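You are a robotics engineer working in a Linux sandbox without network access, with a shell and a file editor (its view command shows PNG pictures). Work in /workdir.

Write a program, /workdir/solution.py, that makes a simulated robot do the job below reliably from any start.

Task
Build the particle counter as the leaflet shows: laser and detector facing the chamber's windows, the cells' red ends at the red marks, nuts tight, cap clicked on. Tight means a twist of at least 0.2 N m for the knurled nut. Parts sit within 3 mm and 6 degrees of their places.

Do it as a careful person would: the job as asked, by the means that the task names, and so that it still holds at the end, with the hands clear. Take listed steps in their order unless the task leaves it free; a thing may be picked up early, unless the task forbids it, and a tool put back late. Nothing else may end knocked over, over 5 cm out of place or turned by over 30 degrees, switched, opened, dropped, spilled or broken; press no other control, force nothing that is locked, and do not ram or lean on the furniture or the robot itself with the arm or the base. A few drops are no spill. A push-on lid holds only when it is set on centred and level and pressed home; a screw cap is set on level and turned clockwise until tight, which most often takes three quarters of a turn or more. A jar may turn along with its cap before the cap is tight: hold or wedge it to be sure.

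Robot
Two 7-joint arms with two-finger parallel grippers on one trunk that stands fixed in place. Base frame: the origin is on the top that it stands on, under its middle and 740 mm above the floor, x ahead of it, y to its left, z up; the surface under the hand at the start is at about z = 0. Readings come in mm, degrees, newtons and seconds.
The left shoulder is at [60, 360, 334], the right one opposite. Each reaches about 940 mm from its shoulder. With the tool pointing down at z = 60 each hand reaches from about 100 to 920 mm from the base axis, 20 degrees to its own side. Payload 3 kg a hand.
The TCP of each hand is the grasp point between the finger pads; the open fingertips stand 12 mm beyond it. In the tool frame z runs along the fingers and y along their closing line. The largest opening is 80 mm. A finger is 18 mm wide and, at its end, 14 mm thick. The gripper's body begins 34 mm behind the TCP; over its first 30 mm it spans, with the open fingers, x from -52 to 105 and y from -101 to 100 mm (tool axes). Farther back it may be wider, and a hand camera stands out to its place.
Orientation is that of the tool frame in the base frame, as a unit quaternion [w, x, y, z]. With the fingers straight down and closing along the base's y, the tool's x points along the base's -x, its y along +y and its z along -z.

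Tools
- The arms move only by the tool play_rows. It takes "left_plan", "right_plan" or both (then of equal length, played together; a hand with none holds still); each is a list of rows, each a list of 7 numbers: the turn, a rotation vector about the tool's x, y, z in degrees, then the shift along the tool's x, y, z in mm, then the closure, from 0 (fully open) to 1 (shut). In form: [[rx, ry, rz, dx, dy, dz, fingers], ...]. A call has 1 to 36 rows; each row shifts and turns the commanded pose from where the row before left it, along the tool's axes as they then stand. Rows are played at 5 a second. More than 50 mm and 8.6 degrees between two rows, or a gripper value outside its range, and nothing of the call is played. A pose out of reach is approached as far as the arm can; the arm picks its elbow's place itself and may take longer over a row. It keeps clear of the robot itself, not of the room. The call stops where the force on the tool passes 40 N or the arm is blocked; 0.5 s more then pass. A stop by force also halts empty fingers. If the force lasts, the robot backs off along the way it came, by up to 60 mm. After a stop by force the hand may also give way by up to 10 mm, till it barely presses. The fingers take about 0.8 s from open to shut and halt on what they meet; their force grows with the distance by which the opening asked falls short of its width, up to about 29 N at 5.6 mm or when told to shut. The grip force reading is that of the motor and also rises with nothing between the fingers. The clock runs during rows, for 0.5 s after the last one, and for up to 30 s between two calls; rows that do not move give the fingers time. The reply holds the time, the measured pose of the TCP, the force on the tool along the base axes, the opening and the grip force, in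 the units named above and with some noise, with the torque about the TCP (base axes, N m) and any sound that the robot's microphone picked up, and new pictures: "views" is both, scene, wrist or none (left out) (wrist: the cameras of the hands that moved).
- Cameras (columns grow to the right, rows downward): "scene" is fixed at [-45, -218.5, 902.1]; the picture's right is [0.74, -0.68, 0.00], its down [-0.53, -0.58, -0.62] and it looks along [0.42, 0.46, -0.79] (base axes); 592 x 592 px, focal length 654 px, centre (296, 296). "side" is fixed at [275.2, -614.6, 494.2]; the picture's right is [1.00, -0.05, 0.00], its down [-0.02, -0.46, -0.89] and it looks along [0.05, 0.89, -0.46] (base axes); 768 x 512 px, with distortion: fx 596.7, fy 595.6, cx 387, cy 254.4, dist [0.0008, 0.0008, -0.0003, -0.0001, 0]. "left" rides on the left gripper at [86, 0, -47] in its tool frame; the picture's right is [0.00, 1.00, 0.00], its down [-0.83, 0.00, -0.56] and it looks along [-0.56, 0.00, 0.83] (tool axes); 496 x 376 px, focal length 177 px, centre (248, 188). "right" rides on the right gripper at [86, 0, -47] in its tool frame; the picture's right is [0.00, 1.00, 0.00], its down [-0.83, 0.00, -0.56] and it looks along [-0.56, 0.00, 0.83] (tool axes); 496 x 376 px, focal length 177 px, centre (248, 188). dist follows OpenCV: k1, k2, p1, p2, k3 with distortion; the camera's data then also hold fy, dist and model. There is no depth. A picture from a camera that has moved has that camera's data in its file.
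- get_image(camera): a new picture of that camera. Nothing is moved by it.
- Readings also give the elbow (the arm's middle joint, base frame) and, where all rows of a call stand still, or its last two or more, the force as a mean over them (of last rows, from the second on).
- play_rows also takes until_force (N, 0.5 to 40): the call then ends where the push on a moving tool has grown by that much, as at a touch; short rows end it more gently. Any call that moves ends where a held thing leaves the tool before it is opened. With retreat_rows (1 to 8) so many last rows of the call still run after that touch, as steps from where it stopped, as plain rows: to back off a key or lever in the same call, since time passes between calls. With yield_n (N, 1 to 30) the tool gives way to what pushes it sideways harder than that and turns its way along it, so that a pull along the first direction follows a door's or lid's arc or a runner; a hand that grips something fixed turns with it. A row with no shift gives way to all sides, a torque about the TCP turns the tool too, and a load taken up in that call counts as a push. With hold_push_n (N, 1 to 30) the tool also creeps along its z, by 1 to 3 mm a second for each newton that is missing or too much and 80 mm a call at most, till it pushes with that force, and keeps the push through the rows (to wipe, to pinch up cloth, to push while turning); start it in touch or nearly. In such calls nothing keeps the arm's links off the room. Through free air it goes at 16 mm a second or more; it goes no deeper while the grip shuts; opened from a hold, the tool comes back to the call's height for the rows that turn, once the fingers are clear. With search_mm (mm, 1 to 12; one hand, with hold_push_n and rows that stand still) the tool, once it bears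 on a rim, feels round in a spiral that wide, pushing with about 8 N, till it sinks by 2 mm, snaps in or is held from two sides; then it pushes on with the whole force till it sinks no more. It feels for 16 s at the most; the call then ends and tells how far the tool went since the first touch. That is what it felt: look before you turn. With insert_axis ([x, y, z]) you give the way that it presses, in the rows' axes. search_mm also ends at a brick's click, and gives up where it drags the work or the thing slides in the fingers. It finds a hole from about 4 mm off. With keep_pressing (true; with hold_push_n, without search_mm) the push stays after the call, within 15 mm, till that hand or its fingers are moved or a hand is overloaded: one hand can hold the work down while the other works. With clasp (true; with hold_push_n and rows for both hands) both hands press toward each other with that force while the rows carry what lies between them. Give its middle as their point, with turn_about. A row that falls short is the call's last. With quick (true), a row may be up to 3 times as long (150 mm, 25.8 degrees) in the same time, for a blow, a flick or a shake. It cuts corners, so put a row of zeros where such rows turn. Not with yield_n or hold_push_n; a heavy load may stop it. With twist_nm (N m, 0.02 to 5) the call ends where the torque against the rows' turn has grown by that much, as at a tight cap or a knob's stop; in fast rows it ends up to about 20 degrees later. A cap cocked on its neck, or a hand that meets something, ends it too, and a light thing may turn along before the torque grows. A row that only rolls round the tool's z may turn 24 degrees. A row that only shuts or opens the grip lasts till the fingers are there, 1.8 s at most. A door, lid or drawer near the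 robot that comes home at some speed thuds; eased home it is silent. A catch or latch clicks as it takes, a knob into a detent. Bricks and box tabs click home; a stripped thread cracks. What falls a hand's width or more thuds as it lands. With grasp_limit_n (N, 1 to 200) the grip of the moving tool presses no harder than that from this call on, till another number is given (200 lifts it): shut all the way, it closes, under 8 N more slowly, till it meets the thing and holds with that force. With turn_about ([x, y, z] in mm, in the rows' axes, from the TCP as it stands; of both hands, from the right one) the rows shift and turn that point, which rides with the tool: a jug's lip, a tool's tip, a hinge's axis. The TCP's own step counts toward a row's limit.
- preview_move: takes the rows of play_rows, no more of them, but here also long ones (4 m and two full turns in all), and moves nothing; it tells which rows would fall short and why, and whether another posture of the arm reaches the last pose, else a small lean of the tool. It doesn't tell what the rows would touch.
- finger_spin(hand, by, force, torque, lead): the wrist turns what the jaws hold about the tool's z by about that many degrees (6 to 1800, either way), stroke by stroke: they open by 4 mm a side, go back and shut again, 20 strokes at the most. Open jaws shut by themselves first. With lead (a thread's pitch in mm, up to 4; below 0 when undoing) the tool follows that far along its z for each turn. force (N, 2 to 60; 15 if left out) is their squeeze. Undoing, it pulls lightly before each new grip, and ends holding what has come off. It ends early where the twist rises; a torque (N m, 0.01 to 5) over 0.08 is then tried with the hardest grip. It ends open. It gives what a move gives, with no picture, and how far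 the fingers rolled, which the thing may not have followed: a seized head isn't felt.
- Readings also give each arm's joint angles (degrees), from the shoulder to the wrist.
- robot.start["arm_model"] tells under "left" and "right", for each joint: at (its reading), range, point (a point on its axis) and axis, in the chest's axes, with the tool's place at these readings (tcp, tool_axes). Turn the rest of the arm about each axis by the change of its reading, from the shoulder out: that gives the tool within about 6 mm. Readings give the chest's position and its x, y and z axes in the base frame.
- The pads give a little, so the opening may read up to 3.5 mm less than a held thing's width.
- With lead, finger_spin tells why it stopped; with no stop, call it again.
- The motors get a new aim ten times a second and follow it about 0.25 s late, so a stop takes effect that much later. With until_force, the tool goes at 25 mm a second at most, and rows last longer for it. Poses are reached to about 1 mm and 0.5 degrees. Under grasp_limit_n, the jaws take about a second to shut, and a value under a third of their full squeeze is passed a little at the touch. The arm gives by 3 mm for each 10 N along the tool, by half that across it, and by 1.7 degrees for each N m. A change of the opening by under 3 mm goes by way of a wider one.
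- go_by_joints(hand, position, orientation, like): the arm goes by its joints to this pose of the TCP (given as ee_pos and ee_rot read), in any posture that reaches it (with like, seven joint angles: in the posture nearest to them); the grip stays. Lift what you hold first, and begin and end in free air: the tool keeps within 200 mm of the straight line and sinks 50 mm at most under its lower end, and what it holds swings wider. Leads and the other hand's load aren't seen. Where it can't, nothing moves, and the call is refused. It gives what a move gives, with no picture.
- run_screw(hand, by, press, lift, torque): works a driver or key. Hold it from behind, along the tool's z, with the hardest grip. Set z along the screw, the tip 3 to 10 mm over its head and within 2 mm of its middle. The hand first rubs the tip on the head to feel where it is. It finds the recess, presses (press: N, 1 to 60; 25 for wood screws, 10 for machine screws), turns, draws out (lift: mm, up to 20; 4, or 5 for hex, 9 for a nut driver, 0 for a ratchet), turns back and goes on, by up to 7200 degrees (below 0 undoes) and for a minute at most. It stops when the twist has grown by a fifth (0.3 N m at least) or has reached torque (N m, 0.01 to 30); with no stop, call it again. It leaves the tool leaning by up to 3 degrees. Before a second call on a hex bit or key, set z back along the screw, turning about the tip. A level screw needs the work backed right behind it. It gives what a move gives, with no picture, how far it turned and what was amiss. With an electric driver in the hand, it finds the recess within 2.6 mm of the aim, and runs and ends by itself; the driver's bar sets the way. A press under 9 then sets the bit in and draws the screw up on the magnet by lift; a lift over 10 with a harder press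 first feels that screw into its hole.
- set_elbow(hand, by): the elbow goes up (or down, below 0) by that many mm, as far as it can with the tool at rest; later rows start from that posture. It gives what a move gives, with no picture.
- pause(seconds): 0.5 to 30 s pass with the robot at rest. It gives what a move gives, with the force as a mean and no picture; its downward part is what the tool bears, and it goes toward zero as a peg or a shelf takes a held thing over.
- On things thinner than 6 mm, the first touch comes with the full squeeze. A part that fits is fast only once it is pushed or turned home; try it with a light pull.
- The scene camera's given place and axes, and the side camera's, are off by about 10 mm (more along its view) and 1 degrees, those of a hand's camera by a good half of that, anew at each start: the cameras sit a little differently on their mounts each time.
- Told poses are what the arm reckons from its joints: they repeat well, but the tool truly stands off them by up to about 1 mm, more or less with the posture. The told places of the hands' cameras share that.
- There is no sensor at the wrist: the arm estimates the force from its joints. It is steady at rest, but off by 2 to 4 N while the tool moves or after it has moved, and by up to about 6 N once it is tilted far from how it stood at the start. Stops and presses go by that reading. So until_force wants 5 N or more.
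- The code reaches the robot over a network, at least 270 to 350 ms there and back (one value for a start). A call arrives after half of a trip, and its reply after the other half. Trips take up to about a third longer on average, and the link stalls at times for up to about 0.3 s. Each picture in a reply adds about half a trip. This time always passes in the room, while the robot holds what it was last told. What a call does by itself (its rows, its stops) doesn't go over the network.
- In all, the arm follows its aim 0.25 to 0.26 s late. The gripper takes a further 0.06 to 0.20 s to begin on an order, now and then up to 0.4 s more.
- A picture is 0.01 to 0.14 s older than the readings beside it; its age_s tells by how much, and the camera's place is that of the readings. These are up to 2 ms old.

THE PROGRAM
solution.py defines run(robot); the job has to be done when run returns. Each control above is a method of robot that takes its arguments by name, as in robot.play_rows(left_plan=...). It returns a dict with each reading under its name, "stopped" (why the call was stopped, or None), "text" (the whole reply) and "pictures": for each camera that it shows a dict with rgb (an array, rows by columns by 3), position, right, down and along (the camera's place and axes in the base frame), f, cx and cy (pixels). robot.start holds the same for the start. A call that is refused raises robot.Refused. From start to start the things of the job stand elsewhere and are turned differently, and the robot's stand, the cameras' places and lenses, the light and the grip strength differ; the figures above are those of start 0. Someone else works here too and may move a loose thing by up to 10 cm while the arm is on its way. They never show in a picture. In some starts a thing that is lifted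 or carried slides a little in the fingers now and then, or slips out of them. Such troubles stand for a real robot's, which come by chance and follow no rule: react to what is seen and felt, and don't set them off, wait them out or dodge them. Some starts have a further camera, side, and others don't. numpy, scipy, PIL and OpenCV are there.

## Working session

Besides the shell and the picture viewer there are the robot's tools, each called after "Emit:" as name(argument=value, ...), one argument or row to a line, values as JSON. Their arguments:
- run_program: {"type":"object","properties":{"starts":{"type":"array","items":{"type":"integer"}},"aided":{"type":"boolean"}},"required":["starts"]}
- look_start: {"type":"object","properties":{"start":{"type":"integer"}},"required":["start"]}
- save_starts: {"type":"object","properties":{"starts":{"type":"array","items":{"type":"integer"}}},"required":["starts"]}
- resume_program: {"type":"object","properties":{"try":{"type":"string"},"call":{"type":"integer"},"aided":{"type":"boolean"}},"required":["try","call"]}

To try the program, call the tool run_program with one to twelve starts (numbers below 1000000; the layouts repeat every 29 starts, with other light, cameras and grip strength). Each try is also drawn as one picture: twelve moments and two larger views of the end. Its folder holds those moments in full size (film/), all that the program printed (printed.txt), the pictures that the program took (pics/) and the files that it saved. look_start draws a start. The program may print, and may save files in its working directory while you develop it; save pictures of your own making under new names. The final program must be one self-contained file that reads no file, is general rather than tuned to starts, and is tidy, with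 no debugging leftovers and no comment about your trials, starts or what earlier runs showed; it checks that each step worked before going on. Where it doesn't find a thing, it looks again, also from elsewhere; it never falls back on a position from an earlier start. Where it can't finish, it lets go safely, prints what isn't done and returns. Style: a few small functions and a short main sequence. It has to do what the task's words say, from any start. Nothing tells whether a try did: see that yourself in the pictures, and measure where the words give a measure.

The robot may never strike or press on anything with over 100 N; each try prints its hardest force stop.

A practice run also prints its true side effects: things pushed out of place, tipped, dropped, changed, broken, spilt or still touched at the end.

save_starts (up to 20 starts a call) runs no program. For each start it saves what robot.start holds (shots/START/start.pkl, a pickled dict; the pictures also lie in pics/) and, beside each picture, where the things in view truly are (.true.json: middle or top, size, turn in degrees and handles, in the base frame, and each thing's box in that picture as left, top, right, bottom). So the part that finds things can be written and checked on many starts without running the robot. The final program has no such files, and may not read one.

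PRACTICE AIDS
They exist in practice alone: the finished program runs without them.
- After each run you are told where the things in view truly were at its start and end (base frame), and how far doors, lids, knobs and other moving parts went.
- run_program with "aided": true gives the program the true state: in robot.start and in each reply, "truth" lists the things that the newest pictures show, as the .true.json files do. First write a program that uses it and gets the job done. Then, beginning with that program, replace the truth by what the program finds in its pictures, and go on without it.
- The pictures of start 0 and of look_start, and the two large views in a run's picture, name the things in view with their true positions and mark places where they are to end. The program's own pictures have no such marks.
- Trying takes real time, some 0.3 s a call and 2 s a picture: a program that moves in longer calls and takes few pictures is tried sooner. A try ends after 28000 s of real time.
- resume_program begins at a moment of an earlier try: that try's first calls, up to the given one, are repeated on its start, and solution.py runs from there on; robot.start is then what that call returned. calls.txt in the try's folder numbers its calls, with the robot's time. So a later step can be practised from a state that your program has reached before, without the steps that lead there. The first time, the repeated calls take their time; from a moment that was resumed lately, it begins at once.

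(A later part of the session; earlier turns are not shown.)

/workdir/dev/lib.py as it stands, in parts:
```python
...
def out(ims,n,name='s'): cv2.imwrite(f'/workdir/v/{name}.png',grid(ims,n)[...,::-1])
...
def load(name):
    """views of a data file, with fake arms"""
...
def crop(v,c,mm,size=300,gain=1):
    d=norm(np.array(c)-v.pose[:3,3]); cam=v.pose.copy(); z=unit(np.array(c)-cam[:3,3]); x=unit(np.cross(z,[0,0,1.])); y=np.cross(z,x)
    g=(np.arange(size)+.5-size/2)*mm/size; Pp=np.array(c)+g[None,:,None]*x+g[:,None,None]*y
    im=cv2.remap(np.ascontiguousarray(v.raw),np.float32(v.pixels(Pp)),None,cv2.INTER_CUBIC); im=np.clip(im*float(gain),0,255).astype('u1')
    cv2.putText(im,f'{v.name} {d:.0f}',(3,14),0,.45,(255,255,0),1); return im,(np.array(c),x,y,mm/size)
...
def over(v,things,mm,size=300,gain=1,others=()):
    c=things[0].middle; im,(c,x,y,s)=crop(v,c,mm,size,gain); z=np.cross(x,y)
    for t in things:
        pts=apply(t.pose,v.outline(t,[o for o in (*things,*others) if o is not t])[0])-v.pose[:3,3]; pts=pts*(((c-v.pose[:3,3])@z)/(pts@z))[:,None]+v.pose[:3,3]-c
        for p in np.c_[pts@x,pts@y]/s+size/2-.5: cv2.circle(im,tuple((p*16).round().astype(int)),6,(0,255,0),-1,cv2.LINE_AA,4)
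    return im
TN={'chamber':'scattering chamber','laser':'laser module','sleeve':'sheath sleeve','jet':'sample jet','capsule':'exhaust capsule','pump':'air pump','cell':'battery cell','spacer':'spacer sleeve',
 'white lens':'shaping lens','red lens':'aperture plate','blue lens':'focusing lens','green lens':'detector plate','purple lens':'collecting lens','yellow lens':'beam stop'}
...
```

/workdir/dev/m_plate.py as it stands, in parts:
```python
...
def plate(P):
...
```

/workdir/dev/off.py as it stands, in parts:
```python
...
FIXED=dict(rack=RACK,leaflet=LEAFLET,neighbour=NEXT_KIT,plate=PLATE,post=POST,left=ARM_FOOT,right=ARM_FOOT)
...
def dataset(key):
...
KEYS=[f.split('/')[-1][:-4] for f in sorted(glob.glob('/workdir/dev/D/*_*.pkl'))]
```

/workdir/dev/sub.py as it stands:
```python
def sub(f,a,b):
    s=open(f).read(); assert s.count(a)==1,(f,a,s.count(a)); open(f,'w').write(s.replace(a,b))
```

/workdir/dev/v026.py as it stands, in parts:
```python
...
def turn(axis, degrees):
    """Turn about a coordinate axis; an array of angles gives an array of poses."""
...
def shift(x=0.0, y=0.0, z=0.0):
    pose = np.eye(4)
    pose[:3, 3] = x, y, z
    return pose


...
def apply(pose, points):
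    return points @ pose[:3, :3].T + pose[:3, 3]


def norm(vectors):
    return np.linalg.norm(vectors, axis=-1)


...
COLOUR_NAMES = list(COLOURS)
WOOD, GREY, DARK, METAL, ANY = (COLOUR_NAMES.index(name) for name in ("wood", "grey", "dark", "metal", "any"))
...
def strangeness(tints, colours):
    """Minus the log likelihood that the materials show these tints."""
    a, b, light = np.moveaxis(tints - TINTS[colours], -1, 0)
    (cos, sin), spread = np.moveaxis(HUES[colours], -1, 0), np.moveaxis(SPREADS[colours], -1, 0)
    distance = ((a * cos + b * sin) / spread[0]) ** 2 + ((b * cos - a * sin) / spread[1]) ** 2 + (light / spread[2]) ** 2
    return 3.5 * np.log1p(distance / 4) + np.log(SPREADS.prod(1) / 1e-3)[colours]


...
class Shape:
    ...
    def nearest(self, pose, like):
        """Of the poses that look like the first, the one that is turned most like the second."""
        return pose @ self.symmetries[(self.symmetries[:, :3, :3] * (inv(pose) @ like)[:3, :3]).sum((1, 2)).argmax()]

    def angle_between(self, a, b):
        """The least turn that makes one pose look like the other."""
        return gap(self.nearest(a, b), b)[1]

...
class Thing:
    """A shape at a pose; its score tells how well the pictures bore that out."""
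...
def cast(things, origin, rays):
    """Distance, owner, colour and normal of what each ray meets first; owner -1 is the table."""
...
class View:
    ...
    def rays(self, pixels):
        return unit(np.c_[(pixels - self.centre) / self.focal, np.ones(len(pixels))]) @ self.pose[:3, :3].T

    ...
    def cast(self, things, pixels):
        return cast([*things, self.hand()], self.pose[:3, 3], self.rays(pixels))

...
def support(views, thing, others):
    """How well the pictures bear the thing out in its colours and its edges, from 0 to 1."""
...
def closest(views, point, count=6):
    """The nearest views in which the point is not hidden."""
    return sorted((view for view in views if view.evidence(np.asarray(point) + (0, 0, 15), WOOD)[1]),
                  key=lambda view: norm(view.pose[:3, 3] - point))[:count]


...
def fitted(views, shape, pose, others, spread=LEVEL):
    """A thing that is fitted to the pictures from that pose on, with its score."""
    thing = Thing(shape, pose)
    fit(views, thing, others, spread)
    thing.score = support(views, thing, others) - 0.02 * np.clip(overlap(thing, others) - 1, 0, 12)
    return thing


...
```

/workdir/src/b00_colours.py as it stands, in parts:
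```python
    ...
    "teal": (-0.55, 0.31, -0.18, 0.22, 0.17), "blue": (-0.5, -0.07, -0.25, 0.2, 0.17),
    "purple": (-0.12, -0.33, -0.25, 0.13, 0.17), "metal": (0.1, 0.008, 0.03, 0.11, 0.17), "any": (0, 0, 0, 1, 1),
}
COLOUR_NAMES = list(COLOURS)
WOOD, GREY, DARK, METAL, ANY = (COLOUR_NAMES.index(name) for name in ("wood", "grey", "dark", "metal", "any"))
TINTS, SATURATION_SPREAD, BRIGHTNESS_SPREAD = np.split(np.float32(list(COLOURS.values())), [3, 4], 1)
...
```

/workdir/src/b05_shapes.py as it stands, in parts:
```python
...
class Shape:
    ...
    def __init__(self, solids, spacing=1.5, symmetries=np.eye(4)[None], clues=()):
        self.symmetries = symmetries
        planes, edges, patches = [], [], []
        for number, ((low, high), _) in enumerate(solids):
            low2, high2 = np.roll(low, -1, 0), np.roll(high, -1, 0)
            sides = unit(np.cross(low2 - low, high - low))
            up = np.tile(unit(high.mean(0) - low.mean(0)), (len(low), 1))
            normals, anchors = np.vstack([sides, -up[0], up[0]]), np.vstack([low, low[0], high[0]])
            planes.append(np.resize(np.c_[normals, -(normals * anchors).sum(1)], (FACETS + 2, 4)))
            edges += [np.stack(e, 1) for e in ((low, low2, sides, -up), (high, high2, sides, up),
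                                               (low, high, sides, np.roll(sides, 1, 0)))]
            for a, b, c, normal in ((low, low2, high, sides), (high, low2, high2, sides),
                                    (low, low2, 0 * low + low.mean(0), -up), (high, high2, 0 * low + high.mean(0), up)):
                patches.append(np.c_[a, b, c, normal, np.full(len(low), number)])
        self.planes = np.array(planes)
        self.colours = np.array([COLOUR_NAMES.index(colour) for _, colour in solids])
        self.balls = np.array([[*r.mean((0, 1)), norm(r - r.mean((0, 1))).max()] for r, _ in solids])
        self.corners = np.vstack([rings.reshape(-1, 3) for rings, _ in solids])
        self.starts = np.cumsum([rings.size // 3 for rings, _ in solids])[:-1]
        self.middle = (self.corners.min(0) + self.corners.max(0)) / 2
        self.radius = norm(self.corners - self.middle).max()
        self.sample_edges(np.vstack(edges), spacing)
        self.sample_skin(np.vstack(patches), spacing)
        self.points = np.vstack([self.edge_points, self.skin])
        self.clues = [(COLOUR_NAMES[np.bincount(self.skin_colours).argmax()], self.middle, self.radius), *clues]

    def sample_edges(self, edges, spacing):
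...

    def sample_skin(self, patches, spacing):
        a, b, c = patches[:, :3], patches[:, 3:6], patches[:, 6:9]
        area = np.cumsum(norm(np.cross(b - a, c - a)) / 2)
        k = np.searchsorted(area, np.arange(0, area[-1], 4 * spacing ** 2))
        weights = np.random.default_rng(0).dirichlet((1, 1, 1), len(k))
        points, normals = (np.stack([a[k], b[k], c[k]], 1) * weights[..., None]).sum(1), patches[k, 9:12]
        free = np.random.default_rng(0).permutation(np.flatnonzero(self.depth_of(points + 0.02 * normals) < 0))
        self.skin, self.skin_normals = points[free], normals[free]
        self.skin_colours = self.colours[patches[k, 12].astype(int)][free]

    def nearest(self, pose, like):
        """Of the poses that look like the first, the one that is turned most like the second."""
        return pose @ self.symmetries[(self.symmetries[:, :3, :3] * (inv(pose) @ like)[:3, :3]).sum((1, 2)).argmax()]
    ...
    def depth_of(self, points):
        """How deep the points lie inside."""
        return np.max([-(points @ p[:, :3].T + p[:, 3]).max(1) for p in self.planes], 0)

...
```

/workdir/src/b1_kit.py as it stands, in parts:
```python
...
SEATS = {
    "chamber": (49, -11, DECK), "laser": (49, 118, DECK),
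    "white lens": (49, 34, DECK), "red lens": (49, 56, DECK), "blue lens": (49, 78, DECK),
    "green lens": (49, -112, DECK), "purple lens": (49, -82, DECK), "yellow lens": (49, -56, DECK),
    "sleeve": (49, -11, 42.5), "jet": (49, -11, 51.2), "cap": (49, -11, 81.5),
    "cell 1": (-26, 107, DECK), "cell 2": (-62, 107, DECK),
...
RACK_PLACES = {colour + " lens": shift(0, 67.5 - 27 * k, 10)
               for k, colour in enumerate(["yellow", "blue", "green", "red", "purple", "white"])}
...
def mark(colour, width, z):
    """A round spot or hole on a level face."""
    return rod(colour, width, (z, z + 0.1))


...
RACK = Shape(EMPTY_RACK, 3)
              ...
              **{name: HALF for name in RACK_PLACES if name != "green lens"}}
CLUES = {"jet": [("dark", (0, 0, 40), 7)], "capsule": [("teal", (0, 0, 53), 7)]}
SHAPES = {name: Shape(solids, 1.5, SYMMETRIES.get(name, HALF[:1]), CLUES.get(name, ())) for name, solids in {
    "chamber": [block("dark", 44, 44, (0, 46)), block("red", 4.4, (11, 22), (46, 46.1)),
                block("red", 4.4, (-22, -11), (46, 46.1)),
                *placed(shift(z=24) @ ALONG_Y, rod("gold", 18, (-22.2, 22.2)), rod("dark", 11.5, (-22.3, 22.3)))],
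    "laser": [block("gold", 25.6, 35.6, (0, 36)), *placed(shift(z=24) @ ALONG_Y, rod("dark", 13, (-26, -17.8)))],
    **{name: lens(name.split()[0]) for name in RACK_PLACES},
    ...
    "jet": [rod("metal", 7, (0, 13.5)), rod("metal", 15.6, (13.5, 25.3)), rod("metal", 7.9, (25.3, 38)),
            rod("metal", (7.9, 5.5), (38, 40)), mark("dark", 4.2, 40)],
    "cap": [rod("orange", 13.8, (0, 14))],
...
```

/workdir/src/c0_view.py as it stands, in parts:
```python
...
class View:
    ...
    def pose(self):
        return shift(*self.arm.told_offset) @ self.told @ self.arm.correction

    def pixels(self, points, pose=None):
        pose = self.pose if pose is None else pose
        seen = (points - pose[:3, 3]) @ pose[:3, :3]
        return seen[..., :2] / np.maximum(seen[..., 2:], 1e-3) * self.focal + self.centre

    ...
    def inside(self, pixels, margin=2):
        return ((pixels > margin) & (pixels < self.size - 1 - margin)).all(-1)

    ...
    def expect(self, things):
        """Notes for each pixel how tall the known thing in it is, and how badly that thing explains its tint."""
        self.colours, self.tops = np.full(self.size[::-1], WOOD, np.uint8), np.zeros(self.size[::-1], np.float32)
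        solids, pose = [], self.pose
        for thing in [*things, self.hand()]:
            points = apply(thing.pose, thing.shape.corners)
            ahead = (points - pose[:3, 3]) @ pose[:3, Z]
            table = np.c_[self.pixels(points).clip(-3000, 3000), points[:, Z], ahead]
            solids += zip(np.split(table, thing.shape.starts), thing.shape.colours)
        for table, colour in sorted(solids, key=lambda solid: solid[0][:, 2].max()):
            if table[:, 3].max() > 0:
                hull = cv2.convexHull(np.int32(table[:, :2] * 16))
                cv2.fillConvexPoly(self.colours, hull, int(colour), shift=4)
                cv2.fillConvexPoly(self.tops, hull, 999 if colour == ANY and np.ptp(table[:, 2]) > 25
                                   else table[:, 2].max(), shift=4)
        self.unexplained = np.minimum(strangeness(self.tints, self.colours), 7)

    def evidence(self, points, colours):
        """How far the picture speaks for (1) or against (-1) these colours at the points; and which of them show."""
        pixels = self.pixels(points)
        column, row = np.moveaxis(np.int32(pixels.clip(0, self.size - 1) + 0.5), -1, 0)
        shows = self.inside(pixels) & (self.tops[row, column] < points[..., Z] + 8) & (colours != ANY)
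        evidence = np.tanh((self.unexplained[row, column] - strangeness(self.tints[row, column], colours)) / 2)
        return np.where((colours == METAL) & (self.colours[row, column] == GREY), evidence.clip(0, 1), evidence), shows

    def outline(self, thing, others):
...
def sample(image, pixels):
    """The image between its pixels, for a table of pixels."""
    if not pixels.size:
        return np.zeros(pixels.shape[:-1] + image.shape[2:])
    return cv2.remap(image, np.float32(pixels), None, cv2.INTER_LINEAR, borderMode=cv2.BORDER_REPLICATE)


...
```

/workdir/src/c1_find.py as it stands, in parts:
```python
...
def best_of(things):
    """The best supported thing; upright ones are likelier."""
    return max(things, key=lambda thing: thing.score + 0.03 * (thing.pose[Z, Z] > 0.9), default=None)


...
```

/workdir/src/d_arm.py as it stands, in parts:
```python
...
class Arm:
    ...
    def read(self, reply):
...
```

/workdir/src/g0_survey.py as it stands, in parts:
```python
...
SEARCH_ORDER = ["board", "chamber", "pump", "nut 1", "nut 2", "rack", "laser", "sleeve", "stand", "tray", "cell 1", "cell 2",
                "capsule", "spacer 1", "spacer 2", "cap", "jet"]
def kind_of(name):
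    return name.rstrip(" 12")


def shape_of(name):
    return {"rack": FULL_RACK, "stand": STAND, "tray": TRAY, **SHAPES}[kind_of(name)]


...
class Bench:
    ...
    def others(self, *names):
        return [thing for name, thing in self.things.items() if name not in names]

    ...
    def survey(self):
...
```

```bash
cd /workdir && sleep 100; cat /tmp/bash_jobs.1000/de5574939137/stdout | tail -9; rm -f v/s.png; python - <<'E'
exec(open('/workdir/dev/off.py').read())
ims=[]
for key in('01_30','07_36','15_44','12_12','16_16','00_29'):
    b,V,tr,close=dataset(key); t=[t for t in tr if t['name']=='sample jet'][0]; c=np.array(t['centre'],float)
    for v in nearest(V,c,6)+(close.get('sample jet',[])+nearest(V,c,9)[6:])[:3]: ims.append(crop(v,c,70,170,1.2)[0])
out(ims,9)
E
```

```text
12_12 35s jet -6 !e290 a0
13_13 37s 
14_14 37s jet 35 !e1 a180
15_44 36s slee 30 | jet 27 !e340 a0
16_16 37s cham 15 !e517 a6 | tray -12 | spac2 68 !e1 a13 | jet 20 !e245 a90
17_17 40s caps 33
18_18 39s 
19_48 39s jet 32
20_49 42s caps 32
```

View /workdir/v/s.png

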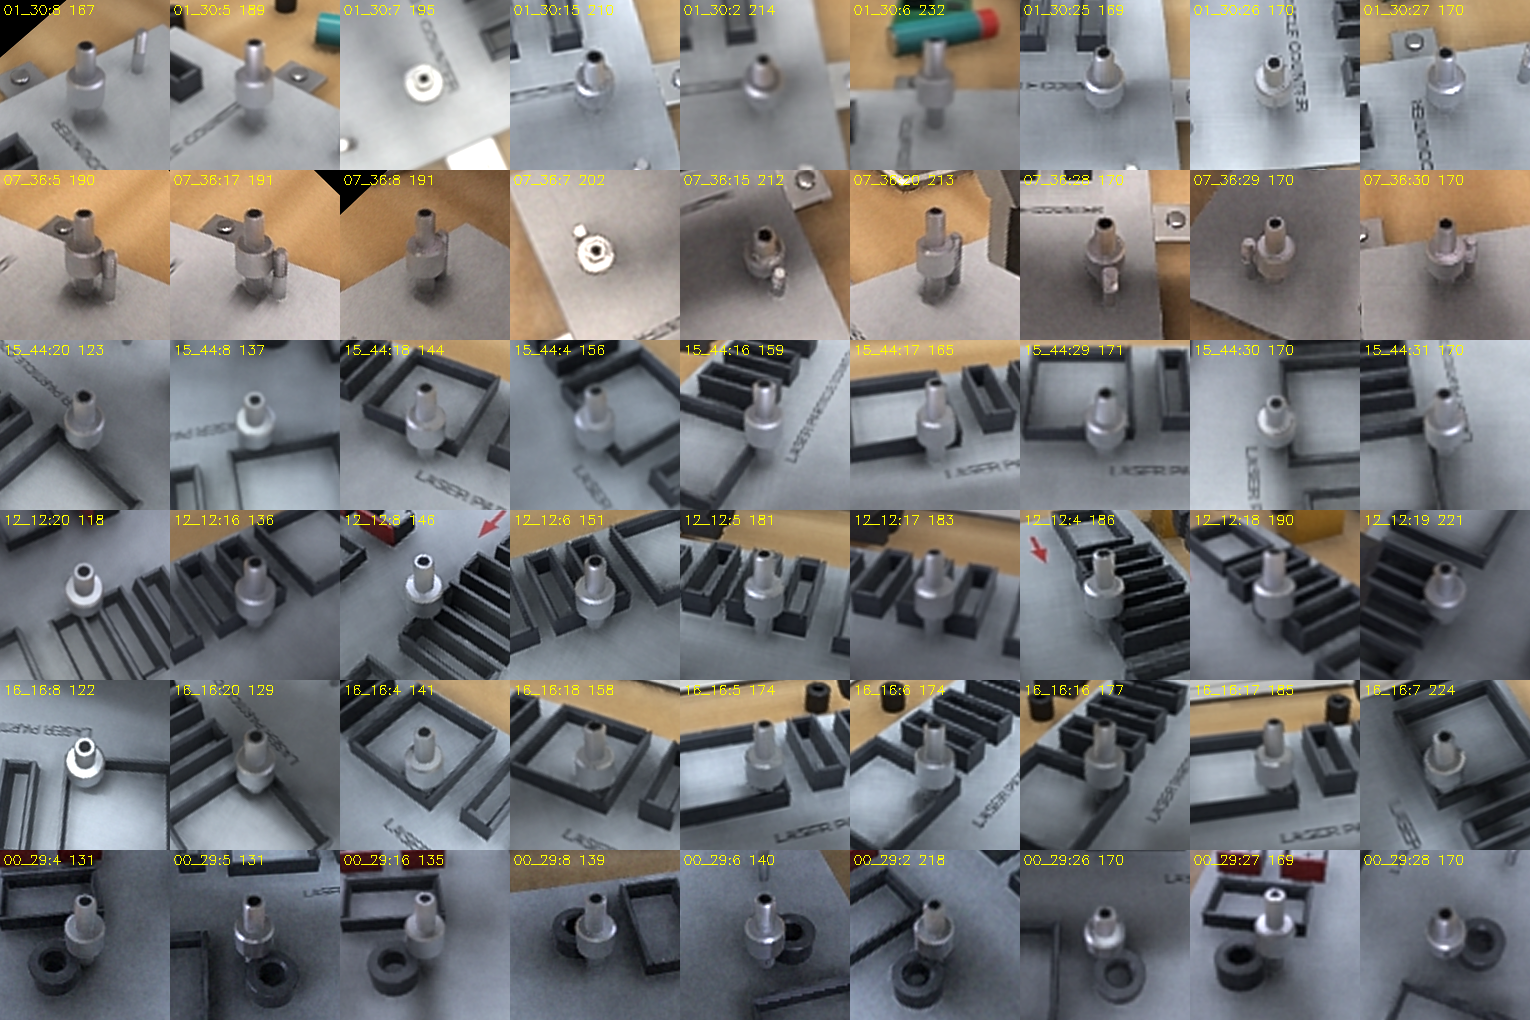

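```bash
cd /workdir && python - <<'E'
exec(open('dev/sub.py').read())
sub('src/b05_shapes.py','''        self.sample_skin(np.vstack(patches), spacing)
        self.points = np.vstack([self.edge_points, self.skin])
        self.clues = [(COLOUR_NAMES[np.bincount(self.skin_colours).argmax()], self.middle, self.radius), *clues]
''','''        self.sample_skin(np.vstack(patches), spacing)
        self.clues = [(COLOUR_NAMES[np.bincount(self.skin_colours).argmax()], self.middle, self.radius), *clues]
''')
sub('src/b05_shapes.py','''    def sample_skin(self, patches, spacing):
        a, b, c = patches[:, :3], patches[:, 3:6], patches[:, 6:9]
        area = np.cumsum(norm(np.cross(b - a, c - a)) / 2)
        k = np.searchsorted(area, np.arange(0, area[-1], 4 * spacing ** 2))
        weights = np.random.default_rng(0).dirichlet((1, 1, 1), len(k))
        points, normals = (np.stack([a[k], b[k], c[k]], 1) * weights[..., None]).sum(1), patches[k, 9:12]
        free = np.random.default_rng(0).permutation(np.flatnonzero(self.depth_of(points + 0.02 * normals) < 0))
        self.skin, self.skin_normals = points[free], normals[free]
        self.skin_colours = self.colours[patches[k, 12].astype(int)][free]
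''','''    def sample_skin(self, patches, spacing):
        """Spreads points over the skin, in an order that brings those of rare colours early."""
        random, (a, b, c, normals) = np.random.default_rng(0), np.split(patches[:, :12], 4, 1)
        area = np.cumsum(norm(np.cross(b - a, c - a)) / 2)
        k = np.searchsorted(area, np.arange(0, area[-1], spacing ** 2 / 2))
        points = (np.stack([a[k], b[k], c[k]], 1) * random.dirichlet((1, 1, 1), len(k))[..., None]).sum(1)
        free = self.depth_of(points + 0.02 * normals[k]) < 0
        points, normals, colours = points[free], normals[k][free], self.colours[patches[k, 12].astype(int)][free]
        order = np.argsort(random.random(len(points)) * np.sqrt(np.bincount(colours))[colours])[:2000]
        self.skin, self.skin_normals, self.skin_colours = points[order], normals[order], colours[order]
        self.points = np.vstack([self.edge_points, points[::8]])
''')
sub('src/c0_view.py','''        self.unexplained = np.minimum(strangeness(self.tints, self.colours), 7)
''','''        self.unexplained = np.minimum(strangeness(self.tints, self.colours), self.foreign)
''')
sub('src/c0_view.py','''    def pixels(self''','''    @functools.cached_property
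    def foreign(self):
        """How badly some unknown thing would explain each pixel."""
        return np.min([strangeness(self.tints, colour) for colour in range(ANY)], 0).clip(None, 4) + 3

    @functools.cached_property
    def dots(self):
        """How much darker each pixel is than its surroundings in all directions."""
        light, cross = np.ascontiguousarray(self.tints[..., 2]), np.eye(7, dtype=np.uint8)
        lines = [np.ones((1, 9), np.uint8), np.ones((9, 1), np.uint8), cross, cross[::-1]]
        return np.min([cv2.morphologyEx(light, cv2.MORPH_CLOSE, line) for line in lines], 0) - light

    def pixels(self''')
E
cat > dev/t28.py <<'E'
exec(open('/workdir/dev/off.py').read())
def dots(views, heights, area, count):
    x, y = np.meshgrid(*(np.arange(low, high, 1.5) for low, high in area))
    best = 0
    for height in heights:
        total = seen = 0
        for view in views:
            points=np.stack([x, y, 0 * x + height], -1)
            pixels = view.pixels(points)
            column, row = np.moveaxis(np.int32(pixels.clip(0, view.size - 1) + 0.5), -1, 0)
            shows = view.inside(pixels) & (view.tops[row, column] < height + 8)
            weight = shows / (np.hypot(x - view.pose[X, 3], y - view.pose[Y, 3]) ** 2 + (view.pose[Z, 3]-height) ** 2)
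            total, seen = total + np.sqrt(sample(view.dots,pixels).clip(0,0.25)/.25) * weight, seen + weight
        best = np.maximum(best, total/(seen+3e-5))
    peaks = np.flatnonzero((best == ndimage.maximum_filter(best, 9)) & (best > 0))
    return [(x.flat[k], y.flat[k],best.flat[k]) for k in peaks[np.argsort(-best.flat[peaks])][:count]]
def one(key):
    b,V,tr,close=dataset(key); t=[t for t in tr if t['name']=='sample jet'][0]; c=np.array(t['centre'],float)
    for v in V: v.expect(b.others())
    t0=time.time(); S=np.array(dots(V,(40,48),b.area(),30)); d=norm(S[:,:2]-c[:2]); k=d.argmin()
    return f'{key} z{c[2]:.0f} rank {k} d{d[k]:.1f} {S[k,2]:.2f} other {np.delete(S,k,0)[:2,2].round(2)} {time.time()-t0:.1f}s'
from multiprocessing import Pool
with Pool(2) as p:
    for l in p.imap(one,KEYS): print(l,flush=True)
E
python dev/t28.py
```

```text
00_29 z28 rank 0 d0.5 0.94 other [0.49 0.44] 1.0s
01_1 z28 rank 0 d2.3 0.75 other [0.61 0.45] 1.0s
01_30 z28 rank 0 d1.0 0.82 other [0.52 0.51] 0.9s
01_59 z28 rank 0 d1.0 0.84 other [0.58 0.5 ] 1.0s
02_2 z20 rank 0 d1.6 0.60 other [0.54 0.47] 1.1s
02_31 z20 rank 5 d1.0 0.40 other [0.47 0.47] 1.0s
03_3 z20 rank 0 d1.4 0.76 other [0.49 0.48] 0.9s
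03_32 z20 rank 0 d1.1 0.74 other [0.47 0.41] 1.0s
04_33 z28 rank 0 d0.6 0.92 other [0.7 0.5] 1.0s
05_34 z20 rank 0 d1.4 0.55 other [0.52 0.46] 1.0s
05_5 z20 rank 0 d1.4 0.59 other [0.53 0.48] 1.1s
06_35 z20 rank 0 d0.7 0.78 other [0.49 0.45] 1.0s
06_6 z20 rank 0 d1.0 0.79 other [0.5  0.41] 1.1s
07_36 z28 rank 0 d0.2 0.91 other [0.64 0.6 ] 1.0s
07_7 z28 rank 0 d0.0 0.91 other [0.6  0.53] 1.0s
08_8 z20 rank 0 d0.2 0.59 other [0.46 0.42] 1.0s
09_9 z20 rank 0 d1.3 0.69 other [0.57 0.48] 1.0s
10_10 z28 rank 0 d1.2 0.67 other [0.67 0.55] 1.0s
11_11 z20 rank 0 d0.2 0.74 other [0.63 0.5 ] 0.9s
12_12 z29 rank 1 d0.5 0.66 other [0.69 0.52] 1.1s
13_13 z8 rank 22 d34.6 0.29 other [0.48 0.44] 1.0s
14_14 z20 rank 1 d1.2 0.55 other [0.59 0.51] 1.1s
15_44 z28 rank 0 d1.2 0.79 other [0.66 0.47] 1.0s
16_16 z28 rank 0 d0.5 0.90 other [0.48 0.48] 1.0s
17_17 z28 rank 0 d1.6 0.75 other [0.65 0.46] 1.0s
18_18 z20 rank 0 d0.6 0.68 other [0.66 0.61] 1.0s
19_48 z20 rank 7 d30.9 0.41 other [0.57 0.53] 1.0s
20_49 z20 rank 0 d2.1 0.59 other [0.48 0.47] 1.1s
21_21 z20 rank 0 d1.6 0.77 other [0.41 0.39] 1.0s
22_22 z28 rank 0 d0.5 0.95 other [0.51 0.5 ] 1.0s
23_23 z20 rank 1 d1.0 0.65 other [0.69 0.48] 1.1s
24_53 z20 rank 1 d0.5 0.61 other [0.63 0.55] 1.0s
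25_25 z20 rank 1 d0.8 0.72 other [0.73 0.58] 1.0s
26_55 z20 rank 0 d1.0 0.75 other [0.7  0.67] 1.0s
27_27 z28 rank 0 d0.8 0.95 other [0.56 0.55] 1.0s
28_28 z20 rank 0 d1.5 0.77 other [0.52 0.52] 1.0s
```

```bash
cd /workdir && python - <<'E'
exec(open('dev/sub.py').read())
sub('src/b00_colours.py','''"purple": (-0.12, -0.33, -0.25, 0.13, 0.17), "metal": (0.1, 0.008, 0.03, 0.11, 0.17), "any": (0, 0, 0, 1, 1),
''','''"purple": (-0.12, -0.33, -0.25, 0.13, 0.17), "bore": (0.15, 0.015, -0.55, 0.18, 0.16),
    "metal": (0.1, 0.008, 0.03, 0.11, 0.17), "any": (0, 0, 0, 1, 1),
''')
sub('src/b00_colours.py','''WOOD, GREY, DARK, METAL, ANY = (COLOUR_NAMES.index(name) for name in ("wood", "grey", "dark", "metal", "any"))''',
'''WOOD, GREY, DARK, BORE, METAL, ANY = map(COLOUR_NAMES.index, ("wood", "grey", "dark", "bore", "metal", "any"))''')
sub('src/b1_kit.py','''"jet": [("dark", (0, 0, 40), 7)]''','''"jet": [("bore", (0, 0, 40), 4.5)]''')
sub('src/b1_kit.py','''mark("dark", 4.2, 40)''','''mark("bore", 4.2, 40)''')
sub('src/c0_view.py','''        """How much darker each pixel is than its surroundings in all directions."""
        light, cross = np.ascontiguousarray(self.tints[..., 2]), np.eye(7, dtype=np.uint8)
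        lines = [np.ones((1, 9), np.uint8), np.ones((9, 1), np.uint8), cross, cross[::-1]]
        return np.min([cv2.morphologyEx(light, cv2.MORPH_CLOSE, line) for line in lines], 0) - light
''','''        """How far each pixel is (1) or is not (-1) darker than its surroundings in all directions."""
        light, cross = np.ascontiguousarray(self.tints[..., 2]), np.eye(9, dtype=np.uint8)
        lines = [np.ones((1, 11), np.uint8), np.ones((11, 1), np.uint8), cross, cross[::-1]]
        darker = np.min([cv2.morphologyEx(light, cv2.MORPH_CLOSE, line) for line in lines], 0) - light
        return 4 * np.sqrt(darker.clip(0, 0.25)) - 1
''')
sub('src/c0_view.py','''        return np.where((colours == METAL) & (self.colours[row, column] == GREY), evidence.clip(0, 1), evidence), shows
''','''        evidence = np.where((colours == METAL) & (self.colours[row, column] == GREY), evidence.clip(0, 1), evidence)
        return np.where(colours == BORE, self.dots[row, column], evidence), shows
''')
sub('src/c1_find.py','''    """The best supported thing; upright ones are likelier."""
    return max(things, key=lambda thing: thing.score + 0.03 * (thing.pose[Z, Z] > 0.9), default=None)''',
'''    """The best supported thing; the more upright, the likelier."""
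    return max(things, key=lambda thing: thing.score + 0.04 * thing.pose[Z, Z], default=None)''')
E
sed -i 's/^with Pool(2)/with Pool(2)/' dev/t27.py; (python dev/t27.py > v/t27.txt 2>&1 &) ; sleep 570; cat v/t27.txt
```

```text
00_29 37s tray 18 | jet 34
01_1 37s cham 31 | jet 26
01_30 36s stan 22 | tray 16 | spac2 66 !e2 a11 | jet 31 !e191 a90
01_59 37s cham 23 | jet 16 !e377 a90
02_2 40s stan 25 | caps 31
02_31 40s caps 32 | jet 34
03_3 43s stan 30
03_32 43s jet 32
04_33 41s stan 23 | tray 19 | jet 32
05_34 42s jet 26
05_5 38s jet 31
06_35 37s slee 32 | stan 25
06_6 39s boar 14
07_36 39s slee 32 | jet 28
07_7 39s slee 26 | spac1 63 !e1 a13 | jet 9 !e488 a104
08_8 41s stan 28
09_9 41s 
10_10 41s cham -25 !e525 a16
11_11 38s jet 28
12_12 40s slee 33 | spac1 72 !e1 a9 | jet 32
13_13 40s nut 1 33
14_14 41s boar 3 | slee 27 | jet 29
15_44 40s slee 21 | tray 18 | spac1 68 !e2 a10 | jet 36 !e282 a96
16_16 39s jet 32
17_17 39s caps 33
18_18 38s 
19_48 38s tray 21 | jet 35 !e456 a90
20_49 39s caps 31 | jet 33
```

```bash
cd /workdir && sleep 120; tail -8 v/t27.txt; cat > dev/gold.py <<'E'
exec(open('/workdir/dev/off.py').read())
def log(*a,**k): pass
from multiprocessing import Pool
def edge(V,th,others): support(closest(V,th.middle),th,others); return th.support[1]
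def one(key):
    b,V,tr,close=dataset(key); F=[pickle.load(open(f,'rb')) for f in glob.glob(f'/workdir/dev/F/{key[:2]}_*.pkl')]; txt=[]
    for r in glob.glob('/workdir/runs/0[12]*/survey.pkl'):
        if int(r.split('start')[1].split('/')[0])%29==int(key[:2]): F.append({k:(p,0) for k,p in pickle.load(open(r,'rb'))['things'].items()})
    if os.path.exists(f'/workdir/dev/E{int(key[:2])}_things.pkl'): F.append({k:(p,0) for k,p in pickle.load(open(f'/workdir/dev/E{int(key[:2])}_things.pkl','rb')).items()})
    for v in V: v.expect(b.others())
    for name in SEARCH_ORDER:
        sh=shape_of(name); C=[f[k][0] for f in F for k in f if kind_of(k)==kind_of(name)]
        T=[t for t in tr if t['name']==TN.get(kind_of(name))]
        if T:
            C=[p for p in C if any(norm(apply(p,sh.middle)-t['centre'])<4 and (name[:4]=='cell' or abs(np.degrees(np.arccos(np.clip(p[2,2],-1,1)))-t['tilt'])<5) for t in T)]
            C+=[shift(*t['centre'])@turn(Z,t['yaw']+90)@shift(*-sh.middle) for t in T if not t['tilt'] and name[:4]!='cell']
        C=[p for p in C if not(name[-1]=='2' and norm(apply(p,sh.middle)-b.things[name[:-1]+'1'].middle)<12)]
        U=[]
        for p in C:
            if all(norm(p[:3,3]-u[:3,3])>3 or sh.angle_between(p,u)>10 for u in U): U.append(p)
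        R=[fitted(closest(V,apply(p,sh.middle)),sh,p,b.others(),(2,2,0,0,0,4)) for p in U]
        if not R: txt.append(name+' NONE'); continue
        th=max(R,key=lambda t:t.support[1]+.2*t.support[0]); b.things[name]=th
        if name=='rack': th.shape=RACK; b.things.update({l:Thing(SHAPES[l],th.pose@pl) for l,pl in RACK_PLACES.items()})
        if th.support[1]<.25 or th.support[0]<0: txt.append('%s %.0f %.0f'%(name,100*th.support[0],100*th.support[1]))
    pickle.dump({k:t.pose for k,t in b.things.items()},open(f'/workdir/dev/G/{key}.pkl','wb'))
    return key+' '+' | '.join(txt)
with Pool(2) as p:
    for l in p.imap(one,KEYS): print(l,flush=True)
E
mkdir -p dev/G; python dev/gold.py
```

```text
19_48 38s tray 21 | jet 35 !e456 a90
20_49 39s caps 31 | jet 33
21_21 39s pump 27 !e5 a15 | slee 35 | caps 35 | spac2 62 !e3 a23
22_22 38s jet 27
23_23 40s pump 41 !e7 a180 | tray 17 | jet 35
24_53 38s spac1 66 !e2 a13 | jet 33
25_25 38s tray 18 | jet 35
26_55 39s jet 34
00_29 
01_1 
01_30 
01_59 chamber -8 36
02_2 capsule -3 45
02_31 
03_3 
03_32 
04_33 stand 53 10 | tray 48 7
05_34 
05_5 
06_35 capsule -0 51
06_6 
07_36 
07_7 sleeve -12 37
08_8 
09_9 
10_10 
11_11 
12_12 
13_13 
14_14 board -17 10
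15_44 sleeve -12 36 | tray 36 11
16_16 
17_17 
18_18 
19_48 tray 34 17
20_49 capsule -2 45
21_21 
22_22 
23_23 
24_53 cell 2 NONE
25_25 
26_55 
27_27 capsule -0 41
28_28 
```

```bash
cd /workdir && cat >> dev/off.py <<'E'
def golden(key):
    b,V,tr,close=dataset(key)
    for k,p in pickle.load(open(f'/workdir/dev/G/{key}.pkl','rb')).items():
        if k not in b.things: b.things[k]=Thing(FIXED.get(k) or shape_of(k),p)
    return b,V,close
E
rm -f v/s.png; python - <<'E'
exec(open('/workdir/dev/off.py').read())
ims=[]
for key,name in(('01_59','chamber'),('07_7','sleeve'),('15_44','sleeve'),('06_6','board'),('04_33','stand'),('01_30','tray'),('02_2','capsule')):
    b,V,close=golden(key); th=b.things[name]
    for v in V: v.expect(b.others(name))
    for v in closest(V,th.middle)[:5]: ims.append(over(v,[th],th.shape.radius*2.6+10,150,1.1,b.others(name)))
out(ims,10)
E
```

```text
(no output)
```

View /workdir/v/s.png

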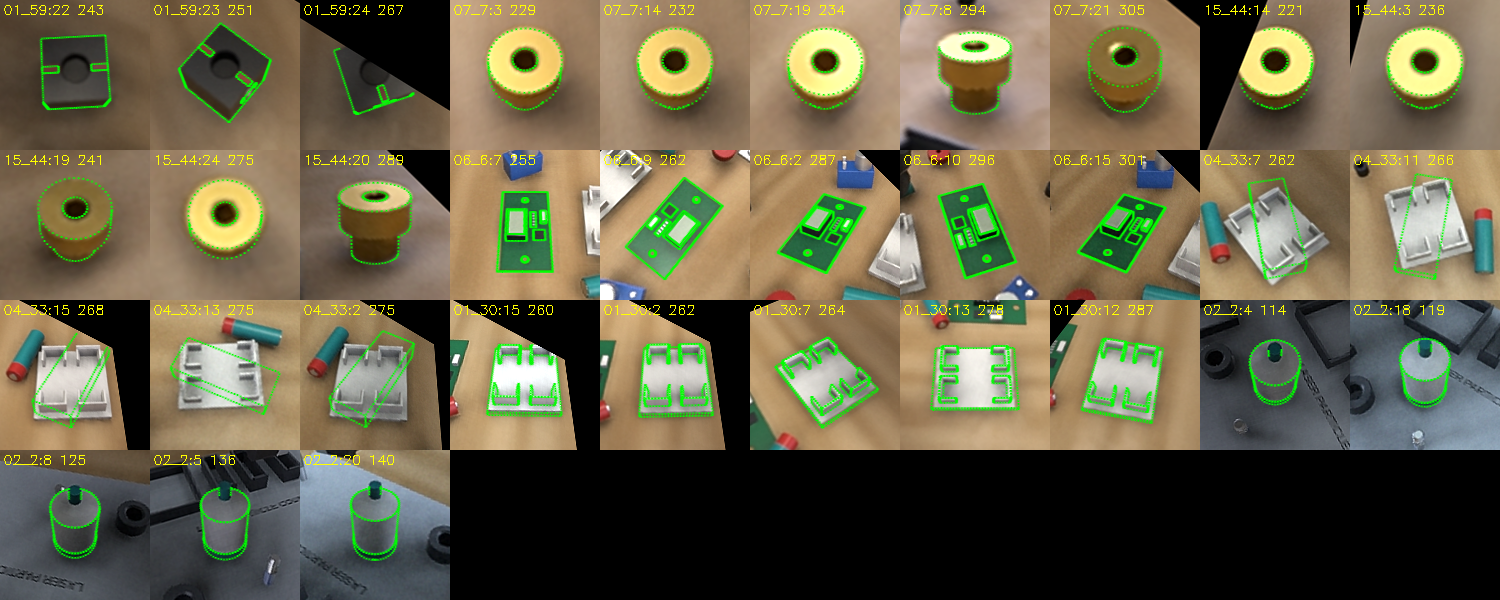

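```bash
cd /workdir && cat > dev/t29.py <<'E'
exec(open('/workdir/dev/off.py').read())
from multiprocessing import Pool
def one(key):
    b,V,close=golden(key); R=[]
    for name in [*SEATS,'stand','tray','rack','plate']:
        if name not in b.things or (key,name) in(('04_33','stand'),('04_33','tray'),('14_14','board'),('15_44','tray'),('19_48','tray')): continue
        th=b.things[name]; others=b.others(name)
        for v in nearest(V,th.middle,5):
            pts=apply(th.pose,th.shape.skin[:200]); px=v.pixels(pts); depth,owner,col,nrm=v.cast([th,*others],px)
            k=(owner==0)&(depth>norm(pts-v.pose[:3,3])-1)&v.inside(px)
            for d in((1,0),(-1,0),(0,1),(0,-1)):
                _,o2,c2,_=v.cast([th,*others],px+np.array(d)*.7); k&=(o2==0)&(c2==col)
            R+=[(kind_of(name),c,*t) for c,t in zip(col[k],sample(v.tints,px[k][None])[0] if k.any() else [])]
    rng=np.random.default_rng(0)
    for v in V[::2]:
        px=rng.random((400,2))*v.size; pts=v.rays(px); depth,owner,col,_=v.cast(b.others(),px); P=v.pose[:3,3]+pts*depth[:,None]
        k=(owner<0)&(P[:,0]>20)&(P[:,0]<640)&(abs(P[:,1]-b.plate.pose[1,3])<520); R+=[('table',WOOD,*t) for t in sample(v.tints,px[k][None])[0]] if k.any() else []
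    return R
with Pool(2) as p: R=sum(p.map(one,KEYS),[])
pickle.dump(R,open('/workdir/dev/tints.pkl','wb'))
E
python dev/t29.py; cat > dev/t30.py <<'E'
exec(open('/workdir/dev/off.py').read())
R=pickle.load(open('/workdir/dev/tints.pkl','rb')); G={}
for n,c,*t in R: G.setdefault((c,n),[]).append(t)
for (c,n),t in sorted(G.items()):
    if c==ANY or len(t)<150: continue
    t=np.float32(t); S=np.array([strangeness(t,k) for k in range(ANY)]); s=S[c]; q=np.percentile(t,(10,50,90),0).T
    print('%-7s%-12s'%(COLOUR_NAMES[c],n),' '.join('[%.2f %.2f %.2f]'%tuple(x) for x in q),'s %.1f %.1f'%tuple(np.percentile(s,(50,85))),'-best %.1f %.1f'%tuple(np.percentile(s-S.min(0),(50,85))),'wood- %.1f %.1f'%tuple(np.percentile(S[WOOD]-s,(15,50))))
E
python dev/t30.py
```

```text
wood   board        [0.18 0.24 0.29] [0.06 0.09 0.14] [-0.13 -0.03 0.02] s 2.5 4.3 -best 0.0 1.0 wood- 0.0 0.0
wood   table        [0.28 0.35 0.41] [0.02 0.04 0.06] [-0.05 0.01 0.06] s -1.0 0.2 -best 0.0 0.0 wood- 0.0 0.0
grey   plate        [-0.04 -0.02 0.00] [-0.01 0.00 0.01] [-0.14 0.05 0.16] s -0.9 0.1 -best 0.0 0.0 wood- 8.1 9.0
white  capsule      [0.01 0.07 0.18] [-0.01 0.01 0.02] [-0.08 0.04 0.24] s -0.1 0.9 -best 0.3 1.0 wood- 3.6 7.0
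white  rack         [0.02 0.05 0.11] [-0.01 0.01 0.02] [-0.19 -0.00 0.15] s -0.4 0.9 -best 0.0 0.5 wood- 5.7 7.2
white  stand        [0.01 0.04 0.20] [-0.00 0.01 0.02] [-0.14 0.23 0.31] s 0.3 1.6 -best 0.5 1.1 wood- 2.3 7.2
white  tray         [0.01 0.03 0.07] [-0.01 0.00 0.01] [-0.05 0.13 0.23] s -0.4 0.1 -best 0.2 0.8 wood- 7.2 7.7
white  white lens   [0.02 0.06 0.12] [-0.01 0.01 0.02] [-0.17 0.03 0.26] s -0.1 0.7 -best 0.0 0.5 wood- 5.7 6.8
dark   board        [-0.25 -0.05 0.08] [0.06 0.16 0.42] [-0.85 -0.65 -0.34] s 8.5 14.1 -best 4.0 9.0 wood- -1.0 1.4
dark   chamber      [-0.02 0.28 0.43] [-0.03 0.02 0.06] [-0.66 -0.40 -0.16] s 1.8 3.6 -best 0.0 2.0 wood- 0.3 3.5
dark   green lens   [0.15 0.29 0.42] [0.00 0.04 0.09] [-0.59 -0.40 -0.20] s 2.0 3.5 -best 0.0 1.3 wood- -0.4 2.0
dark   laser        [0.05 0.26 0.53] [-0.02 0.02 0.10] [-0.65 -0.48 -0.26] s 1.5 3.5 -best 0.0 0.7 wood- 1.5 3.9
dark   nut          [0.61 1.03 1.29] [-0.69 -0.53 -0.22] [-0.96 -0.67 -0.33] s 17.6 19.2 -best 12.0 13.4 wood- -2.4 -2.0
dark   plate        [-0.08 -0.04 -0.00] [-0.03 -0.01 0.01] [-0.61 -0.38 -0.17] s 1.6 3.0 -best 0.0 1.3 wood- 5.8 7.4
dark   sleeve       [0.57 0.94 1.23] [0.03 0.21 0.34] [-0.85 -0.64 -0.17] s 8.7 11.1 -best 4.3 6.8 wood- -0.0 2.9
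dark   spacer       [-0.00 0.22 0.45] [-0.03 0.01 0.05] [-0.72 -0.47 -0.27] s 1.5 2.8 -best 0.0 0.0 wood- 2.0 4.5
red    cell         [0.50 0.75 0.89] [-0.42 -0.34 -0.19] [-0.34 -0.20 -0.08] s 2.0 3.0 -best 0.0 0.0 wood- 6.8 10.4
red    chamber      [0.29 0.53 0.70] [-0.36 -0.26 -0.15] [-0.17 -0.09 0.06] s 2.6 4.2 -best 0.0 0.0 wood- 3.0 7.1
red    nut          [0.54 0.78 0.91] [-0.43 -0.34 -0.19] [-0.48 -0.21 -0.08] s 2.1 3.7 -best 0.0 0.0 wood- 6.8 10.3
red    plate        [0.38 0.64 0.81] [-0.43 -0.35 -0.22] [-0.58 -0.43 -0.23] s 3.2 3.9 -best 0.0 0.0 wood- 6.1 9.0
red    red lens     [0.15 0.53 0.79] [-0.41 -0.25 -0.04] [-0.50 -0.23 -0.06] s 3.2 4.9 -best 0.0 0.8 wood- 0.8 7.0
orange cap          [0.69 0.96 1.25] [0.01 0.08 0.17] [-0.50 -0.33 -0.03] s 2.9 4.4 -best 0.0 0.0 wood- 5.8 8.8
gold   chamber      [0.21 0.28 0.32] [0.01 0.03 0.04] [-0.14 -0.02 0.07] s 5.0 5.5 -best 4.6 5.3 wood- -5.1 -4.2
gold   laser        [0.53 0.75 1.02] [0.11 0.20 0.29] [-0.34 -0.20 0.09] s 2.2 3.4 -best 0.0 0.5 wood- 2.5 7.3
gold   sleeve       [0.54 0.66 1.01] [0.14 0.19 0.27] [-0.33 -0.13 0.12] s 2.1 3.4 -best 0.0 0.3 wood- 2.7 5.8
yellow yellow lens  [0.23 0.57 0.92] [0.05 0.20 0.38] [-0.32 -0.12 0.07] s 2.7 4.2 -best 0.0 2.8 wood- -1.7 4.2
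green  board        [-0.35 -0.20 0.11] [0.17 0.40 0.52] [-0.37 -0.30 -0.15] s 3.0 4.1 -best 0.0 0.0 wood- 5.3 10.9
green  green lens   [-0.05 0.04 0.13] [0.07 0.24 0.46] [-0.55 -0.35 -0.10] s 3.6 4.5 -best 0.0 1.1 wood- 2.7 6.4
teal   capsule      [-0.52 -0.23 0.11] [0.07 0.18 0.31] [-0.65 -0.31 -0.08] s 3.9 6.4 -best 0.0 2.3 wood- 2.2 7.7
teal   cell         [-0.72 -0.54 -0.24] [0.18 0.31 0.41] [-0.30 -0.15 -0.06] s 1.8 2.9 -best 0.0 0.0 wood- 9.7 13.3
blue   blue lens    [-0.69 -0.35 -0.02] [-0.07 -0.04 0.00] [-0.45 -0.19 -0.02] s 2.9 4.3 -best 0.0 2.3 wood- 4.8 10.1
blue   pump         [-0.69 -0.43 -0.07] [-0.11 -0.08 -0.04] [-0.38 -0.26 -0.12] s 2.1 3.7 -best 0.0 0.3 wood- 6.6 11.5
purple purple lens  [-0.18 -0.10 0.02] [-0.42 -0.28 -0.06] [-0.40 -0.20 -0.01] s 1.9 3.5 -best 0.0 0.5 wood- 4.9 10.0
bore   jet          [-0.06 0.01 0.08] [-0.04 -0.01 0.02] [-0.64 -0.34 -0.00] s 2.1 4.2 -best 0.0 3.9 wood- 3.3 6.1
metal  board        [0.02 0.04 0.05] [0.01 0.06 0.07] [0.02 0.12 0.22] s 2.3 2.7 -best 1.3 1.6 wood- 4.5 5.0
metal  cell         [0.15 0.27 0.36] [0.01 0.03 0.06] [-0.24 -0.15 -0.06] s 1.9 3.1 -best 0.8 2.8 wood- -2.8 -0.5
metal  jet          [-0.02 0.05 0.30] [-0.02 -0.00 0.03] [-0.14 -0.02 0.14] s 0.4 1.5 -best 0.6 1.6 wood- 0.5 6.7
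metal  plate        [-0.04 0.01 0.09] [-0.02 -0.00 0.01] [-0.23 -0.05 0.19] s 0.4 1.9 -best 0.7 1.4 wood- 6.0 7.2
metal  pump         [-0.14 0.03 0.15] [-0.08 -0.02 0.01] [-0.14 -0.03 0.19] s 1.1 3.4 -best 0.7 1.6 wood- 4.5 6.3
```

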